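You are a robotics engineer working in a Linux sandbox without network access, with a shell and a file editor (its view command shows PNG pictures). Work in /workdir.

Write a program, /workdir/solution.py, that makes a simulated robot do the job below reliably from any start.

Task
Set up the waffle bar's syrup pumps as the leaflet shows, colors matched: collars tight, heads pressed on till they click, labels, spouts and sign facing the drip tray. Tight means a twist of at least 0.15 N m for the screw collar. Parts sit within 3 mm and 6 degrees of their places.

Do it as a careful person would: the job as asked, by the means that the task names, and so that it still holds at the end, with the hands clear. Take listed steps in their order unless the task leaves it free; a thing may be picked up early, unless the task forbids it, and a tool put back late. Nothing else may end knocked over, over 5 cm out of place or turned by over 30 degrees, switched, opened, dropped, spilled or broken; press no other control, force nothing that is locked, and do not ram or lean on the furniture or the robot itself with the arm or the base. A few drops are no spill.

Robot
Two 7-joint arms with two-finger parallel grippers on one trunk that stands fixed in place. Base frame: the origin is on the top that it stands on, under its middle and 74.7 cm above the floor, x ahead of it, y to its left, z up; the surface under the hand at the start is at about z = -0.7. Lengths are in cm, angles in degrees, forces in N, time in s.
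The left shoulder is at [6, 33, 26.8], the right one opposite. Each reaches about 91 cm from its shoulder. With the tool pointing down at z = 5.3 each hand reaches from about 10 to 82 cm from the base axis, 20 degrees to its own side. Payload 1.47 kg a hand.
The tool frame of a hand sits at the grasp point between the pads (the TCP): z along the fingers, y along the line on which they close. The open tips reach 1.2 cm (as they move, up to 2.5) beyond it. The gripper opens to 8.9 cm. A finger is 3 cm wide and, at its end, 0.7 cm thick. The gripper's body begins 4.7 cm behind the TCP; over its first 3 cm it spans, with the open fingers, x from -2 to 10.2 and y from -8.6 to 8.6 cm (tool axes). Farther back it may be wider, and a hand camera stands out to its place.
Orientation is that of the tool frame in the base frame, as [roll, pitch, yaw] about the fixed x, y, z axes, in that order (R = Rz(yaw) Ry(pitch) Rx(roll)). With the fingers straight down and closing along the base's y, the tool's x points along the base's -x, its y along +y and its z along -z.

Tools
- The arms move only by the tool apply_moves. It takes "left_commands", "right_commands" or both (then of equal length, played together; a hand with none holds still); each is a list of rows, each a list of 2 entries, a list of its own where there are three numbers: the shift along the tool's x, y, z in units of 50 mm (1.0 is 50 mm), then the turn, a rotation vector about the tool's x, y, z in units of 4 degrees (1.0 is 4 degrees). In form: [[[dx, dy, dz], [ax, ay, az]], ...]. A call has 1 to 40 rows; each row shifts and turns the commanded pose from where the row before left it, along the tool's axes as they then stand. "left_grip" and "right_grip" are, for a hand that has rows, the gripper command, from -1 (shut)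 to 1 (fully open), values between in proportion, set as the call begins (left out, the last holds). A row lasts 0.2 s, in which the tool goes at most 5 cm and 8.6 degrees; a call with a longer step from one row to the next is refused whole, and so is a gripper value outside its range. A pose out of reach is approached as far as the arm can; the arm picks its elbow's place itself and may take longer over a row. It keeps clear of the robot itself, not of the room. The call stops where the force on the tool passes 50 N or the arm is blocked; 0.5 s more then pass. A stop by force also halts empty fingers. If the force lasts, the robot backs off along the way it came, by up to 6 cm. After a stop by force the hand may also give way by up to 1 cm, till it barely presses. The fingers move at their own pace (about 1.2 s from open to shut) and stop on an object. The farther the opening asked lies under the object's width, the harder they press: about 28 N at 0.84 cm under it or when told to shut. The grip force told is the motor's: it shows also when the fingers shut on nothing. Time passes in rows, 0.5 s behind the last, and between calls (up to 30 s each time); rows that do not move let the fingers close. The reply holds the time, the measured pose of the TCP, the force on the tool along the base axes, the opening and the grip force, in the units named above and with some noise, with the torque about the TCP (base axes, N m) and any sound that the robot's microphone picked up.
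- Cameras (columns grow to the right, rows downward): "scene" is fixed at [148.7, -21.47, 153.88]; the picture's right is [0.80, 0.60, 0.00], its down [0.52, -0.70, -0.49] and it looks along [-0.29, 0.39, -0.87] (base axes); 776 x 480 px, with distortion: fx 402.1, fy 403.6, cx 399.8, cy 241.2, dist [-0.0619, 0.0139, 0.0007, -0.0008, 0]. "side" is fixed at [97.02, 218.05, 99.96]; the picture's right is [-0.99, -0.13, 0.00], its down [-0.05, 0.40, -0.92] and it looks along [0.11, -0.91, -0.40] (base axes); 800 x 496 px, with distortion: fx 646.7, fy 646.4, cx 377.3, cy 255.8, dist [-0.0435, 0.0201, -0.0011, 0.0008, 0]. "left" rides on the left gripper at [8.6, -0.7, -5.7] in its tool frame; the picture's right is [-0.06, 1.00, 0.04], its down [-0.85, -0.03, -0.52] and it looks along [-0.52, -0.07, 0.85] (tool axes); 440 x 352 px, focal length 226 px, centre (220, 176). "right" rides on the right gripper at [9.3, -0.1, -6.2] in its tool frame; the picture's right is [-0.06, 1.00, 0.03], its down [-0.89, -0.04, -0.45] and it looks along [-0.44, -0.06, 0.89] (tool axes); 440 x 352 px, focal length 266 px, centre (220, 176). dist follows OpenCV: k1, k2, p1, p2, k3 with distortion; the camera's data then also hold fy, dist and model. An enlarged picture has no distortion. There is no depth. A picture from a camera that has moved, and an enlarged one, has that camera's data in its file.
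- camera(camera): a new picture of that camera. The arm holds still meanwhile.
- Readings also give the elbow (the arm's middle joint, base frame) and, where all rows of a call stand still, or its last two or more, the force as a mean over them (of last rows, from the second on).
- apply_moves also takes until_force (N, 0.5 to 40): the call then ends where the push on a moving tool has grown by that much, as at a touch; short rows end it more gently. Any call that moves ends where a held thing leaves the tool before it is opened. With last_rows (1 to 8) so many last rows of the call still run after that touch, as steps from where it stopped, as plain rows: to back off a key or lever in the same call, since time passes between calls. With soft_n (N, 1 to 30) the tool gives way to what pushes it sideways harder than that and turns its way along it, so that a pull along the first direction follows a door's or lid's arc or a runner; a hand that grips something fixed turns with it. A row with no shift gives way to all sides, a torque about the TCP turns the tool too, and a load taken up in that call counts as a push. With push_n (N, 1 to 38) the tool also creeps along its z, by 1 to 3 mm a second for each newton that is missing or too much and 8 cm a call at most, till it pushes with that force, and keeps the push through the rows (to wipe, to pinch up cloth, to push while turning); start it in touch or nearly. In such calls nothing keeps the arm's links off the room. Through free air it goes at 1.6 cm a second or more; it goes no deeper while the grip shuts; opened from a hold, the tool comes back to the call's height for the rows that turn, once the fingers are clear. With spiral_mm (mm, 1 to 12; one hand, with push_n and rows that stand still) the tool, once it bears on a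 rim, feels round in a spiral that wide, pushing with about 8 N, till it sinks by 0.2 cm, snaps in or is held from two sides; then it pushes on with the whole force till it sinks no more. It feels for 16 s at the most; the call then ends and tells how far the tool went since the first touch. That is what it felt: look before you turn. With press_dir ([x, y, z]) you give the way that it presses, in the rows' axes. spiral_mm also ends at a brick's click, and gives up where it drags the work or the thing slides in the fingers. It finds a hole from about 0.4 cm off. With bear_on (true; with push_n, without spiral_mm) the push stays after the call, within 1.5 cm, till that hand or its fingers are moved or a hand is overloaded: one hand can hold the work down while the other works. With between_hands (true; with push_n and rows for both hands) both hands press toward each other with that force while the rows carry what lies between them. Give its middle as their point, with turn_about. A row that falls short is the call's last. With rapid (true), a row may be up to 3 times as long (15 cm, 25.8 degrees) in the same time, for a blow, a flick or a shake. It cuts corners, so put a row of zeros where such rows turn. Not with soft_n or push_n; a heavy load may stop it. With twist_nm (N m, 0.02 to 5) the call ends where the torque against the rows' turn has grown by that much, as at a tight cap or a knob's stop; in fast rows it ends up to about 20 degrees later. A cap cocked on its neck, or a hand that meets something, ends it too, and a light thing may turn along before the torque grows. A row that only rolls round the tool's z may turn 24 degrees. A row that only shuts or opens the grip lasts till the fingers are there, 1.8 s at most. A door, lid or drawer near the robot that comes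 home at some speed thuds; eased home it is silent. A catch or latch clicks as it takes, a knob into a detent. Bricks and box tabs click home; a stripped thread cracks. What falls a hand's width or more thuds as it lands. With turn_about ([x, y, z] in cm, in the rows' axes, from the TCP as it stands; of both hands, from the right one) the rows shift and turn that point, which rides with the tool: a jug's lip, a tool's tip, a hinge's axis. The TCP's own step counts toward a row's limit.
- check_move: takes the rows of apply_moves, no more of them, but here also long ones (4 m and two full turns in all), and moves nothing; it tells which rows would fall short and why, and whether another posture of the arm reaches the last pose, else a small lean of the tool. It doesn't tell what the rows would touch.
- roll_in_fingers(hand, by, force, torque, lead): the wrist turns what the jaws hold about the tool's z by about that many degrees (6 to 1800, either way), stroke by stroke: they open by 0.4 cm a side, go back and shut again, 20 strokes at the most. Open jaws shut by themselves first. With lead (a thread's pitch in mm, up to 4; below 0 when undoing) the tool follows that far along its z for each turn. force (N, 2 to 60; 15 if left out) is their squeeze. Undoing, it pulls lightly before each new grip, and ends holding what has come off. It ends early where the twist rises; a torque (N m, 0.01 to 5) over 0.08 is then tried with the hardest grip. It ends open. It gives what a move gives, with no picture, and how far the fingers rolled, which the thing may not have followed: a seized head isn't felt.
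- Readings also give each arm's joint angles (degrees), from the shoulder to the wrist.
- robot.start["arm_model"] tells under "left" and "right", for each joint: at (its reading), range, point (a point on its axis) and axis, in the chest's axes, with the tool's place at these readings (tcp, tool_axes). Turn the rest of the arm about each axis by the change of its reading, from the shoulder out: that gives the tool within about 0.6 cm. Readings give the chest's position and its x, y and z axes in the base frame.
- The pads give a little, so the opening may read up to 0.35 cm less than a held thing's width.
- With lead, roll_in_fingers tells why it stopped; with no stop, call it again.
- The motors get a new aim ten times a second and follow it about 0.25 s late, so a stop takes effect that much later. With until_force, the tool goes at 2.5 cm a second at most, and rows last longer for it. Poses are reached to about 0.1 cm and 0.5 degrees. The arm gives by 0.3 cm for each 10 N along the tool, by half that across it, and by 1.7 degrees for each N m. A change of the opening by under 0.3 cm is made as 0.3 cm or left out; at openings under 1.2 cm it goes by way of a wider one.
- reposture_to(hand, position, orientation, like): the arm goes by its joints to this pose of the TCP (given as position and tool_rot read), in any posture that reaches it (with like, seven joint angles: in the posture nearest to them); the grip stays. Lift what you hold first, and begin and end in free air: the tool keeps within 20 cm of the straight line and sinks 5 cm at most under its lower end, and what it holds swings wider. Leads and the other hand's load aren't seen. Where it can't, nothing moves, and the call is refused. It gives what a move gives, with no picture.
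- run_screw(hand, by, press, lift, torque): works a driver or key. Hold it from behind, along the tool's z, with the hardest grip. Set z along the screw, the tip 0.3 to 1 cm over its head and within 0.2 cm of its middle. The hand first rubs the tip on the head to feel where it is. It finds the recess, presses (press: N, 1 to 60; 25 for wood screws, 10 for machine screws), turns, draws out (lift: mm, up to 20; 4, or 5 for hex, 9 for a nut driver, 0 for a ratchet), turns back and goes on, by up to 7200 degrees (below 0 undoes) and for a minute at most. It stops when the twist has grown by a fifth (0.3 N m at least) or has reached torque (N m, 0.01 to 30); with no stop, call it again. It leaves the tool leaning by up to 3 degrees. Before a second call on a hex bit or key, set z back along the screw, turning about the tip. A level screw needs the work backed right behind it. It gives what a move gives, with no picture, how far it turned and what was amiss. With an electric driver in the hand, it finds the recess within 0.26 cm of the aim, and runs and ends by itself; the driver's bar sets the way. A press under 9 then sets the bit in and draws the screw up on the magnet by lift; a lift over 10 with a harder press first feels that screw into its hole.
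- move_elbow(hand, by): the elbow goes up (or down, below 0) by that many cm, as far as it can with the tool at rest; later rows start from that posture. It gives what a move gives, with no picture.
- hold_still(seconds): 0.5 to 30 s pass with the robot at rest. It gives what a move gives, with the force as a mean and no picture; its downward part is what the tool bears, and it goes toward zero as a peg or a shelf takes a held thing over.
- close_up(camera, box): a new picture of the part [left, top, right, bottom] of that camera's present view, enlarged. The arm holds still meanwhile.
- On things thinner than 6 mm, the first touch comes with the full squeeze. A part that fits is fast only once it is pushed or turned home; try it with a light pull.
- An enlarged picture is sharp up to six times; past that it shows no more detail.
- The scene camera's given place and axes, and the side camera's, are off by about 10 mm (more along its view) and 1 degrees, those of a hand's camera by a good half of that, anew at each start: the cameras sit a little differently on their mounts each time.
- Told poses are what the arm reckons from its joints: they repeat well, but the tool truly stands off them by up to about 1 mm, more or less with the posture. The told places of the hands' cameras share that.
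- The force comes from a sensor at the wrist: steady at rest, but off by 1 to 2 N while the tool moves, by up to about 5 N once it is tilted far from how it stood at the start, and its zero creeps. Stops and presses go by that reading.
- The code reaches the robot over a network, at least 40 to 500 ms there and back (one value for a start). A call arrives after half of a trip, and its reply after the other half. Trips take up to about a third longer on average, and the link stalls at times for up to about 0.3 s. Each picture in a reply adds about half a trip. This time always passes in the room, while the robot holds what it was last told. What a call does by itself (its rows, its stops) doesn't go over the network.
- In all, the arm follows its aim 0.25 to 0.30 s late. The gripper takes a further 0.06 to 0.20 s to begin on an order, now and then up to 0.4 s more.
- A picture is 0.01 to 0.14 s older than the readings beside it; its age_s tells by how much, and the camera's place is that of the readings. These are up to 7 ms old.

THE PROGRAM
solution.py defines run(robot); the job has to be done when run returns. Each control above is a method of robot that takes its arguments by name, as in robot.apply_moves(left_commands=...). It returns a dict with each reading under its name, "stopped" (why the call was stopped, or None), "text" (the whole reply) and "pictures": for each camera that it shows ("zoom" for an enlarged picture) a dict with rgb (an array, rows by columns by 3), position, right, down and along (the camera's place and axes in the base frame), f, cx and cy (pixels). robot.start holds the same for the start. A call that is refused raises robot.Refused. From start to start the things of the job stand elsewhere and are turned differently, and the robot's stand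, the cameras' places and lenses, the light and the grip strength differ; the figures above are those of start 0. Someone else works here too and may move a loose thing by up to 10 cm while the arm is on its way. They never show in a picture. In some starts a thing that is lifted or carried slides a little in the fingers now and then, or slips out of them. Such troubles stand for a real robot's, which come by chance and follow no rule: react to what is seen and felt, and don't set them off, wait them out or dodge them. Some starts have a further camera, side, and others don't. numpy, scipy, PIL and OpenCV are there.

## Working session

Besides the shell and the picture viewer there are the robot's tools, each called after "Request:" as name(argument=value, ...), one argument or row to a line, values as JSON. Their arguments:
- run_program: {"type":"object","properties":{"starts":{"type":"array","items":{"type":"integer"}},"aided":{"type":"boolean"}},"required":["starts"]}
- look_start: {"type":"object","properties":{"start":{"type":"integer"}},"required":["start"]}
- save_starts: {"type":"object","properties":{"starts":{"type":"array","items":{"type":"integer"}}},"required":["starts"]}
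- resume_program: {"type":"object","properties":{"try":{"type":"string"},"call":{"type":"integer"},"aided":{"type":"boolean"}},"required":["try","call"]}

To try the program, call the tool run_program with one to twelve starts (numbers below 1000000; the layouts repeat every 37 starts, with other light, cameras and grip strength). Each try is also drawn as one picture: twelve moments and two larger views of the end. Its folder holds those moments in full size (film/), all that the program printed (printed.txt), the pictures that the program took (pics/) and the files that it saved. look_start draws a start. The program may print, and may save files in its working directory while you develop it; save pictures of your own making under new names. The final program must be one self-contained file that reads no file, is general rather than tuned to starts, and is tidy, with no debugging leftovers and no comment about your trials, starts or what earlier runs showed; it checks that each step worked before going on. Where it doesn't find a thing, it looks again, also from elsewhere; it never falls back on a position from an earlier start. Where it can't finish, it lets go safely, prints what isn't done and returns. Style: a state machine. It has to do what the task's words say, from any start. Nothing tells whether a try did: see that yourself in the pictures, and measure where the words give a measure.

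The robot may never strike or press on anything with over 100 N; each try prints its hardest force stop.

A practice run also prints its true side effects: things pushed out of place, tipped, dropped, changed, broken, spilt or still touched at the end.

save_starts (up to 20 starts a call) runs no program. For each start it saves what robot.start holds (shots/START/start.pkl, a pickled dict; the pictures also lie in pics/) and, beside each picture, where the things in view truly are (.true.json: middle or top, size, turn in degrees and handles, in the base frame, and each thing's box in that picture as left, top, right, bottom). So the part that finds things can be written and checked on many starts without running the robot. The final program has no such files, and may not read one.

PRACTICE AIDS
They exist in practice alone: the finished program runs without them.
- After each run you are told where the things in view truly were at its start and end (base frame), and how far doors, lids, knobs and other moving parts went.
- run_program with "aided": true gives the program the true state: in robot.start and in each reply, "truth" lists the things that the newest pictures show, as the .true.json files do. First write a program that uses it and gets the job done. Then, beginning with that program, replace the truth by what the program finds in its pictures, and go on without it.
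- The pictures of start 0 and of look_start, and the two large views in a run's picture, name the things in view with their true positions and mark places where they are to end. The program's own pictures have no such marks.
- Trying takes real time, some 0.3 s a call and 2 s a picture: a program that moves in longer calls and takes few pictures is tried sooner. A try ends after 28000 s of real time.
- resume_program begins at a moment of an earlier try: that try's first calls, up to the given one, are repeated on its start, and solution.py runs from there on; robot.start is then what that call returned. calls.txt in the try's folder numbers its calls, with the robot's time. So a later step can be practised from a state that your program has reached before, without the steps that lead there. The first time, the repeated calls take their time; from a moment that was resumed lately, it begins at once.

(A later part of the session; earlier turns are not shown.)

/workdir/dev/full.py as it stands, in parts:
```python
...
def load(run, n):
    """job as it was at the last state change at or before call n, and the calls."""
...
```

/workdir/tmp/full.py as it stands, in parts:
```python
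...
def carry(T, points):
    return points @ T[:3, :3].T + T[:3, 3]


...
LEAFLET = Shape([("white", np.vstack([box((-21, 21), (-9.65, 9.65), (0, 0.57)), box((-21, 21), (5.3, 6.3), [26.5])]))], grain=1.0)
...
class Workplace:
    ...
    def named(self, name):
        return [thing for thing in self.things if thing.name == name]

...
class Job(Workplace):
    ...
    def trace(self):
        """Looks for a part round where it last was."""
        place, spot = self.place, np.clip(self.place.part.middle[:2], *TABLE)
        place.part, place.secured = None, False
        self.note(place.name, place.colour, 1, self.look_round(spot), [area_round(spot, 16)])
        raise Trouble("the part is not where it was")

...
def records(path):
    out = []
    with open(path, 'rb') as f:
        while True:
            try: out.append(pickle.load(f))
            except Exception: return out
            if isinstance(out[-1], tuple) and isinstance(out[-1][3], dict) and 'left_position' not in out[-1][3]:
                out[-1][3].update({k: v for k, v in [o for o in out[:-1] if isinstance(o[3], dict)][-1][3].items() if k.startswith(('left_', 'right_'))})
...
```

```bash
cd /workdir && cat > dev/tr.sh <<'E'
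#!/bin/bash
# tr.sh RUN a b [width] [all]: trace lines of calls a..b
awk -v a=$2 -v b=$3 '$1>=a && $1<=b' /workdir/runs/$1/trace.txt | ( [ -n "$5" ] && grep -v "\.pic" || grep -v "^ *[0-9]* *\.\(pic\|[lr]\)" ) | sed -E "s/\{'until_force': ([0-9]+)\}/u\1/; s/\{'push_n.*0\]\}/SPIRAL/; s/'stopped': //; s/  +/ /g; s/ pump's//; s/\[ /[/g" | cut -c1-${4:-170}
E
chmod +x dev/tr.sh; dev/tr.sh 027_start210 76 94 170; dev/tr.sh 027_start210 88 97 200 a | grep -E "repos|apply"; cat > dev/t_x.py <<'E'
from dev.full import *
calls={c[0]:c for c in records('/workdir/runs/027_start210/calls.pkl') if c[0]<110}
for n in range(86,107):
    c=calls[n]; r=c[3]
    if c[1]!='close_up': print(n,c[1],np.round(c[2].get('like',0)), r['left_joint angles'], r['left_elbow'], r['right_elbow'])
job,_,_=load('027_start210',94); print([a.chain.shy for a in job.arms], carry(job.named('leaflet')[0].pose,LEAFLET.corners)[8:].round(1))
E
python -m dev.t_x
```

```text
 77 search grate [0.86, 0.51, 0.41, 0.33] [62.61 7.57 0.74] z[-0.01 -0. 1. ] yaw92.5 ERR[0. -0.03 0.04] tilt 0.8/0 yaw 93.0 2.8s
 77 refine grate [62.6 7.59 0.72] z[-0. -0. 1.] yaw92.5 ERR[-0. -0.01 0.02] tilt 0.0/0 yaw 93.0
 77 misfit [13.47 1.9 0.31]
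 77 == plan [grate] left 554s
 77 plan_pick left 4.9 [62.6 7.59 3.54] z[0. 0. -1.] yaw92.5 7.6000000000000005 0.8s
 77 == pick [grate] left 557s
 81 fit pick 1 share 0.01 [0.27 -0.12 0. ] 1.5
 81 fit pick 3 share 0.45 [0.01 -0. 0.02] 0.8
 81 TROUBLE the part is not where it was
 81 == recover [grate] left 569s
 81 == choose [grate] left 569s
 81 == locate [grate] left 569s
 89 search grate [0.87, 0.84, 0.81, 0.15] [67.2 1.4 0.84] z[0.05 0. 1. ] yaw92.7 ERR[0.04 -0.1 0.14] tilt 2.7/0 yaw 92.0 2.5s
 94 !l repos 0 [69.64, 0.81, 19.42] [179.5, -3.6, -18.5] F [0.0, -0.2, -0.6] w 8.89 {'the left upper arm leant on something, up to 32 N': '', 'hardest press of base, trun
 88 .l repos 0 [64.64, 6.22, 19.19] [179.6, -3.4, -38.2] F [-0.2, -0.3, 0.1] w 8.89 
 90 .l repos 0 [58.44, -2.1, 16.85] [-179.7, 20.6, -158.2] F [-0.1, -0.3, -0.1] w 8.89 
 92 .l repos 0 [65.37, 10.68, 16.84] [-179.7, 20.5, 101.8] F [-0.2, -0.4, -0.1] w 8.89 
 94 !l repos 0 [69.64, 0.81, 19.42] [179.5, -3.6, -18.5] F [0.0, -0.2, -0.6] w 8.89 {'the left upper arm leant on something, up to 32 N': '', 'hardest press of base, trunk or arm so far': '31 N'}
 96 !l apply 1 {'left_grip': 0.71} [69.64, 0.79, 19.42] [179.5, -3.8, -18.1] F [0.2, -0.2, 0.0] w 7.59 {'the left upper arm leant on something, up to 20 N': '', 'hardest press of base, trunk or arm so
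 97 !l repos 0 [67.24, 1.47, 13.78] [179.8, -0.1, 92.2] F [0.2, -0.2, 0.5] w 7.59 {'the left upper arm leant on something, up to 18 N': '', 'hardest press of base, trunk or arm so far': '31 N'}
86 reposture_to [  39.   14.   -3.  114.  -24.   43. -105.] [38.3, 13.7, -2.1, 114.4, -24.9, 43.4, -105.2] [15.6, 25.68, 54.02] [3.19, -30.81, 56.41]
88 reposture_to [ 24.  34.   0.  77.   1.  66. -15.] [23.8, 33.9, 0.4, 76.7, 1.1, 66.2, -14.5] [24.9, 24.59, 48.21] [3.19, -30.81, 56.41]
90 reposture_to [  43.   27.   -4.   95.  -21.   50. -107.] [40.9, 27.0, -2.5, 94.7, -21.9, 49.8, -106.5] [19.69, 21.41, 50.5] [3.19, -30.81, 56.41]
92 reposture_to [ 12.  28.   5.  93.  21.  52. 105.] [12.3, 28.3, 3.6, 92.4, 21.2, 51.9, 105.0] [23.98, 28.7, 50.09] [3.19, -30.81, 56.41]
94 reposture_to [27. 58.  0. 36. -0. 83.  9.] [26.0, 57.1, 2.3, 37.1, -2.0, 82.2, 9.0] [30.61, 20.79, 38.3] [3.19, -30.81, 56.41]
96 apply_moves 0 [26.1, 56.5, 2.3, 38.1, -2.1, 81.6, 9.4] [30.49, 20.79, 38.59] [3.19, -30.81, 56.41]
97 reposture_to [ 27.  52.  -0.  55.   0.  73. 119.] [27.7, 51.5, -0.8, 55.3, 0.5, 73.1, 119.3] [29.21, 20.91, 40.91] [3.19, -30.81, 56.41]
98 apply_moves 0 [27.9, 54.6, -1.0, 60.3, 0.8, 65.1, 119.1] [29.79, 20.51, 39.49] [3.19, -30.81, 56.41]
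100 apply_moves 0 [27.9, 54.5, -1.0, 60.3, 0.7, 65.1, 119.1] [29.79, 20.51, 39.49] [3.19, -30.81, 56.41]
101 apply_moves 0 [27.9, 54.5, -1.0, 60.3, 0.7, 65.1, 119.1] [29.79, 20.51, 39.49] [3.19, -30.81, 56.41]
102 apply_moves 0 [27.9, 57.5, -1.2, 61.6, 1.0, 60.7, 118.9] [30.41, 20.18, 38.09] [3.19, -30.81, 56.41]
103 apply_moves 0 [27.8, 57.5, -1.0, 61.7, 1.1, 60.6, 118.7] [30.4, 20.29, 38.11] [3.19, -30.81, 56.41]
105 apply_moves 0 [27.8, 54.6, -1.2, 61.0, 1.2, 64.2, 118.7] [29.91, 20.49, 39.5] [3.19, -30.81, 56.41]
106 apply_moves 0 [27.9, 51.3, -1.5, 53.7, 1.4, 74.9, 118.6] [29.2, 20.91, 41.01] [3.19, -30.81, 56.41]
[-90.0, 0.0] [[ 16.5 -14.7  26.8]
 [ 15.5 -14.8  26.8]
 [ 13.2  27.2  26.8]
 [ 12.2  27.1  26.8]]
```

```bash
cd /workdir && wc -l src/*.py && ls
```

```text
   95 src/p1_base.py
  158 src/p2_shapes.py
   69 src/p3_arm.py
  221 src/p4_sight.py
  165 src/p5_find.py
  184 src/p6_move.py
  170 src/p7_plan.py
  643 src/p8_job.py
 1705 total
__pycache__
dev
mk.sh
old
pics
runs
shots
solution.py
src
start0
tmp
```

```bash
cd /workdir && cat src/p1_base.py src/p2_shapes.py src/p3_arm.py
```

```text
"""Set up the waffle bar's syrup pumps.

Lengths are in cm, angles in degrees, forces in N; a pose is a 4 x 4 matrix in the base frame.
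"""
import contextlib
import copy
import functools
import itertools

import cv2
import numpy as np
from scipy.spatial import ConvexHull, cKDTree
from scipy.spatial.transform import Rotation

X, Y, Z = np.eye(3)


class Trouble(Exception):
    """A step did not work out."""


class NoWay(Trouble):
    """An arm can't get to a pose."""


NOTHING = (np.inf, None, None)


def cheaper(one, other):
    """The better of two choices, each of which begins with its cost."""
    return other if other[0] < one[0] else one


# ------------------------------------------------------------------ poses

def unit(v):
    return v / np.maximum(np.linalg.norm(v, axis=-1, keepdims=True), 1e-9)


def shift(x=0.0, y=0.0, z=0.0):
    T = np.eye(4)
    T[:3, 3] = x, y, z
    return T


def turn(vector):
    """The pose turned by a rotation vector in degrees."""
    T = np.eye(4)
    T[:3, :3] = cv2.Rodrigues(np.radians(np.asarray(vector, float)))[0]
    return T


def frame(origin, x, z):
    """The pose with this origin and z axis whose x axis lies nearest to x."""
    T = shift(*origin)
    z = unit(np.asarray(z, float))
    y = unit(np.cross(z, x))
    T[:3, :3] = np.column_stack([np.cross(y, z), y, z])
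    return T


def placed(T, origin):
    """T's orientation at another origin."""
    T = T.copy()
    T[:3, 3] = origin
    return T


def inverse(T):
    return placed(placed(T, 0).T, -T[:3, 3] @ T[:3, :3])


def carry(T, points):
    return points @ T[:3, :3].T + T[:3, 3]


def turn_between(A, B):
    """The rotation vector from A to B in A's axes."""
    return Rotation.from_matrix(A[:3, :3].T @ B[:3, :3]).as_rotvec(degrees=True)


def gap(A, B):
    """Distance and angle between two poses."""
    return np.linalg.norm(A[:3, 3] - B[:3, 3]), np.linalg.norm(turn_between(A, B))


def angle(a, b):
    return np.degrees(np.arccos(np.clip(np.sum(unit(a) * unit(b), axis=-1), -1, 1)))


def blend(A, B, share):
    return placed(A @ turn(turn_between(A, B) * share), A[:3, 3] + (B[:3, 3] - A[:3, 3]) * share)


DOWN = frame((0, 0, 0), -X, -Z)


# ------------------------------------------------------------------ shapes

def box(x, y, z):
    return np.array(list(itertools.product(x, y, z)), float)


def lathe(*rings, sides=24):
    """The corners of a round body; each ring is a radius and a height."""
    a = np.arange(sides) * 2 * np.pi / sides
    return np.vstack([np.column_stack([r * np.cos(a), r * np.sin(a), np.full(sides, z)]) for r, z in rings])


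def loop(x, y, z, rounding=0.0):
    """A level rectangle with these half sides and its corners rounded."""
    a = np.radians([0, 30, 60, 90] if rounding else [0])
    quarter = np.column_stack([x - rounding + rounding * np.cos(a), y - rounding + rounding * np.sin(a)])
    flat = np.vstack([quarter, quarter[::-1] * [-1, 1], -quarter, quarter[::-1] * [1, -1]])
    return np.column_stack([flat, np.full(len(flat), z)])


def rod(start, end, radius):
    start, end = np.array(start, float), np.array(end, float)
    return carry(frame(start, X, end - start), lathe((radius, 0), (radius, np.linalg.norm(end - start)), sides=12))


def dots(starts, ends, grain):
    """Evenly spread points on line segments, and the segment of each."""
    reached = np.concatenate([[0], np.cumsum(np.linalg.norm(ends - starts, axis=1))])
    at = np.interp(np.arange(grain / 2, reached[-1], grain), reached, np.arange(len(reached)))
    which = at.astype(int)
    return starts[which] + (at - which)[:, None] * (ends - starts)[which], which


class Shape:
    """A union of convex solids, each given as (paint, corners), and closed lines drawn on them."""

    def __init__(self, solids, lines=(), grain=0.25):
        planes, edges, skin, paints = [], [], [], []
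        for paint, corners in solids:
            hull = ConvexHull(corners)
            planes.append(np.unique(hull.equations.round(6), axis=0))
            normals = hull.equations[:, :3]
            for i, k in itertools.product(range(len(normals)), range(3)):
                j = hull.neighbors[i, k]
                if i < j and paint != "vague" and normals[i] @ normals[j] < 0.9999:
                    edges.append([*corners[np.delete(hull.simplices[i], k)], normals[i], normals[j]])
            skin.append(self.cover(corners[hull.simplices], 1.3 * grain))
            paints += [paint] * len(skin[-1])
        for line in lines:
            edges += [[a, b, Z, -Z] for a, b in zip(line, np.roll(line, 1, axis=0))]
        edges = np.array(edges)
        self.planes = np.vstack(planes)
        self.firsts = np.cumsum([0] + [len(p) for p in planes[:-1]])
        self.solids = [corners for _, corners in solids]
        self.corners = np.vstack(self.solids)
        self.middle = (self.corners.min(0) + self.corners.max(0)) / 2
        self.radius = np.linalg.norm(self.corners - self.middle, axis=1).max()
        self.points, which = dots(edges[:, 0], edges[:, 1], grain)
        self.tangents, self.faces = unit(edges[which, 1] - edges[which, 0]), edges[which, 2:]
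        self.sharp = angle(self.faces[:, 0], self.faces[:, 1]) > 35
        outer = self.distance(np.vstack(skin)) > -0.01
        self.skin, self.paints = np.vstack(skin)[outer], np.array(paints)[outer]

    @staticmethod
    def cover(triangles, grain):
        """Points about a grain apart on these triangles."""
        area = np.linalg.norm(np.cross(triangles[:, 1] - triangles[:, 0], triangles[:, 2] - triangles[:, 0]), axis=1)
        chance = np.random.default_rng(0)
        which = chance.choice(len(area), int(4 * area.sum() / grain ** 2) + 20, p=area / area.sum())
        points = np.einsum("nk,nkd->nd", chance.dirichlet([0.6] * 3, len(which)), triangles[which])
        points = np.vstack([triangles.reshape(-1, 3), points])
        return points[np.unique(np.floor(points / grain), axis=0, return_index=True)[1]]

    def traced(self, points, tangents):
        """A copy that has only these edge points, and hides none of them."""
        trace = copy.copy(self)
        trace.points, trace.tangents, trace.planes = points, tangents, self.planes + [0, 0, 0, self.radius]
        trace.faces, trace.sharp = np.tile([Z, -Z], (len(points), 1, 1)), np.ones(len(points), bool)
        return trace

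    def distance(self, points):
        """How far outside these points are, at least."""
        heights = self.planes[:, :3] @ points.T + self.planes[:, 3:]
        return np.maximum.reduceat(heights, self.firsts).min(0)

    def stray(self, A, B):
        """How far its corners get apart between two poses."""
        return np.linalg.norm(carry(A, self.corners) - carry(B, self.corners), axis=1).max()

    def hides(self, points, eye, margin):
        """Which points the shape, grown by the margin, hides from the eye."""
        near = self.planes[:, :3] @ points.T + self.planes[:, 3:] - margin
        far = (self.planes[:, :3] @ eye + self.planes[:, 3] - margin)[:, None]
        crossing = near / (near - far + 1e-12)
        enter = np.maximum.reduceat(np.where(near > 0, np.where(far > 0, 2, crossing), 0), self.firsts)
        leave = np.minimum.reduceat(np.where((near < 0) & (far > 0), crossing, 1), self.firsts)
        return (enter < leave).any(0)


def reach_of_tips(width):
    """How far the fingertips stand beyond the TCP at this opening."""
    return np.sqrt(5.2 ** 2 - (width / 2 - 1) ** 2) - 2.8


@functools.lru_cache(maxsize=None)
def gripper(width, whole):
    """The fingers at this opening, in the tool frame; if whole, with the body and its camera."""
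    tip, y = reach_of_tips(width), width / 2 + 0.06
    out, back = (np.interp(width, [0, 2, 4, 8.9], v) for v in ([5.1, 6.05, 6.85, 8.5], [-3.9, -4.3, -4.9, -6.9]))
    solids = [("black", np.vstack([box((-1.5, 1.5), (y, y + 0.7), (tip - 3.9, tip - 0.15)),
                                   box((-1.35, 1.35), (y, y + 0.7), [tip])])),
              ("black", box((-0.8, 0.8), (y + 0.6, y + 1.27), (tip - 3.9, tip - 0.85))),
              ("vague", box((-1.4, 1.4), (y + 0.1, y + 1.6), (tip - 5.2, tip - 3.9))),
              ("vague", np.vstack([box((-0.7, 0.7), (y + 0.3, y + 1.7), [tip - 4.3]),
                                   box((-0.7, 0.7), [out], (back, back - 1)), box((-0.7, 0.7), (1, 5), [-9])]))]
    solids += [(paint, corners * [1, -1, 1]) for paint, corners in solids]
    if whole:
        solids += [("vague", np.vstack([box((-2.6, 2.6), (-5, 5), [-4.7]), box((-3.9, 3.9), (-5, 5), (-14, -20))])),
                   ("vague", box((6.9, 11.3), (-2.3, 2.3), (-10.3, -5.9))),
                   ("vague", np.vstack([box((7, 9), (-1, 1), [-8]), box((2, 4.5), (-1, 1), [-13])])),
                   ("vague", box((-5.8, -3), (-2.5, 2.5), (-12, -8.2)))]
    return Shape(solids, grain=1.0 if whole else 0.3)


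def hand(width, whole=True):
    return gripper(round(max(float(width), 0.0), 1), whole)


COLOURS = ("red", "orange", "blue")
POCKETS, SLOT, RECESS, STAND = (-8.5, 0.0, 8.5), (16.75, 0.0), (0.0, -7.92), (-31.5, 0.55, 0.4)
TUBES = [(x, 0.45, 0) for x in (24.5, 31.0, 37.5)]

CADDY = Shape([("brown", box((-13, 20.5), (-4, 4), (0, 3.8))), ("brown", box((-13, 13), (-11.7, -3.9), (0, 1.38)))],
              [loop(2.82, 2.82, 3.8) + [x, 0, 0] for x in POCKETS]
              + [loop(2.9, 0.5, 3.8) + [*SLOT, 0], loop(12.15, 2.83, 1.38) + [*RECESS, 0]], grain=0.6)
BOARD = Shape([("wood", box((-38, 44), (-28, 6), (-0.8, 0)))], grain=1.0)
HOLDERS = Shape([("wood", lathe((1.65, 0), (1.65, 6.55)) + tube) for tube in TUBES]
                + [("wood", box((-35.4, -27.6), (-0.9, 2.0), (0, 1.65)))], grain=0.3)
PEDESTAL = Shape([("vague", lathe((7, -27), (7, 2), sides=12))], [loop(1, 1, 0)], grain=1.5)
LEAFLET = Shape([("white", np.vstack([box((-21, 21), (-9.65, 9.65), (0, 0.57)), box((-21, 21), (5.3, 6.3), [26.5])]))], grain=1.0)

TRAY = Shape([("vague", np.vstack([loop(12, 2.69, z, 0.46) for z in (0, 1.74)]))],
             [loop(12, 2.69, 1.75, 0.46), loop(11.73, 2.42, 1.78, 0.2)], grain=0.4)
GRATE = Shape([("vague", box((-12, 12), (-2.7, 2.7), (0.6, 1.34))), ("vague", box((-11.6, 11.6), (-2.3, 2.3), (0, 0.6)))],
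              [loop(11.98, 2.66, 1.35)] + [loop(0.2, 1.7, 1.35, 0.19) + [x, 0, 0] for x in np.linspace(-11.05, 11.05, 23)], grain=0.4)
SIGN = Shape([("wood", box((-2.8, 2.8), (-0.4, 0.4), (0, 10)))], grain=0.3)
CROCK = Shape([("cream", np.vstack([loop(2.68, 2.68, z, 0.6) for z in (0, 6.6)])),
               ("colour", np.vstack([loop(2.68, 2.68, 6.6, 0.6), loop(2.68, 2.68, 6.75, 0.6), loop(1.98, 1.98, 7.42, 0.6)])),
               ("cream", lathe((1.4, 7.42), (1.4, 9)))], [lathe((0.84, 9))], grain=0.3)
BARREL = Shape([("white", lathe((0.3, 0), (0.3, 2.75), sides=12)), ("white", lathe((0.3, 2.75), (0.8, 3.6), (0.8, 6.6))),
                ("white", lathe((1.35, 6.6), (1.35, 6.88))), ("white", lathe((0.7, 6.88), (0.7, 8.75))),
                ("steel", lathe((0.36, 8.75), (0.36, 10.2), sides=12))], grain=0.2)
COLLAR = Shape([("black", lathe((1.87, 0), (1.87, 1.56)))], [lathe((0.74, 1.56)), lathe((1.45, 0))], grain=0.2)
HEAD = Shape([("colour", lathe((0.9, 0), (0.9, 1.45))), ("colour", lathe((1.37, 1.45), (1.37, 2.45))),
              ("colour", rod((0, -1.2, 1.96), (0, -4.65, 1.96), 0.33)), ("colour", rod((0, -4.5, 1.96), (0, -5.1, 1.22), 0.32))],
             grain=0.2)


# ------------------------------------------------------------------ arms

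SPINE, LINK_RADIUS = [1, 3, 5, 6], 6.0


class Chain:
    """An arm's kinematics, for many postures at once.

    The shoulder's housing stands out inward; with the first joint under the angle named shy it may brush something.
    """

    def __init__(self, model, chest, chest_axes):
        axes = np.array(chest_axes)
        self.zero = np.array(model["at"])
        self.limits = np.array(model["range"])
        self.points = np.array(chest) + np.array(model["point"]) @ axes
        self.axes = unit(np.array(model["axis"]) @ axes)
        tool = np.array(model["tool_axes"]) @ axes
        self.tool = frame(np.array(chest) + np.array(model["tcp"]) @ axes, tool[0], tool[2])
        self.shy = 24.0

    def mind(self, thing):
        """Sets how far the shoulder can turn outward before its housing gets to a thing."""
        angles = np.arange(24, -91, -3)
        housings = self.points[0] + [turn(each * self.axes[0])[:3, 1] * -8.5 * np.sign(self.points[0, 1]) for each in angles]
        clear = cKDTree(carry(thing.pose, thing.shape.skin)).query(housings)[0] > LINK_RADIUS
        self.shy = float(angles[max(np.cumprod(clear).sum() - 1, 0)])

    def forward(self, joints):
        """Tool poses, and a point on each joint's axis with its direction."""
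        R, p = np.tile(np.eye(3), (len(joints), 1, 1)), np.zeros((len(joints), 3))
        points, axes = [], []
        for k in range(7):
            points.append(R @ self.points[k] + p)
            axes.append(R @ self.axes[k])
            R = R @ Rotation.from_rotvec(np.outer(joints[:, k] - self.zero[k], self.axes[k]), degrees=True).as_matrix()
            p = points[-1] - R @ self.points[k]
        T = np.tile(np.eye(4), (len(joints), 1, 1))
        T[:, :3, :3], T[:, :3, 3] = R, p
        return T @ self.tool, np.stack(points, 1), np.stack(axes, 1)

    def solve(self, goals):
        """Elbow-up postures for these tool poses, which of them get there, and points along their links."""
        goals = np.array(goals)
        out = goals[:, :3, 3] - 24.7 * goals[:, :3, 2] - self.points[0]
        rest = np.tile([0.0, 5, 0, 100, 0, 80, 0], (len(goals), 1))
        bearing = np.degrees(np.arctan2(out[:, 1], out[:, 0])) * self.axes[0, 2]
        rest[:, 0] = np.maximum(bearing, self.shy + 3)
        rest[:, 2] = bearing - rest[:, 0]
        springs = np.where(rest[:, 2:3] < 0, [0.8, 0, 0, 0, 0, 0, 0], [0.2, 0, 0.2, 0, 0.1, 0, 0])
        joints = rest.copy()
        T, _, axes = self.forward(joints)
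        seen = np.einsum("nji,nj->ni", T[:, :3, :3], goals[:, :3, 0])
        joints[:, 6] = np.degrees(np.arctan2(seen[:, 1], seen[:, 0])) * np.sum(axes[:, 6] * T[:, :3, 2], 1)
        for step in range(30):
            T, points, axes = self.forward(joints)
            twist = Rotation.from_matrix(goals[:, :3, :3] @ T[:, :3, :3].transpose(0, 2, 1)).as_rotvec()
            miss = np.hstack([goals[:, :3, 3] - T[:, :3, 3], 25 * twist])
            J = np.concatenate([np.cross(axes, T[:, None, :3, 3] - points), 25 * axes], 2)
            pull = np.radians(rest - joints) * springs * (step < 20)
            wanted = miss - np.einsum("nkd,nk->nd", J, pull)
            move = pull + (J @ np.linalg.solve(J.transpose(0, 2, 1) @ J + 4 * np.eye(6), wanted[..., None]))[..., 0]
            joints += np.degrees(move / np.maximum(1, np.abs(move).max(1, keepdims=True) / 0.35))
            joints[:, :6] = np.clip(joints[:, :6], self.limits[:6, 0] + 6, self.limits[:6, 1] - 6)
            joints[:, 3] = np.maximum(joints[:, 3], 36)
        joints[:, 6] = (joints[:, 6] + 180) % 360 - 180
        return joints, np.linalg.norm(miss, axis=1) < 0.15, points[:, SPINE]
```

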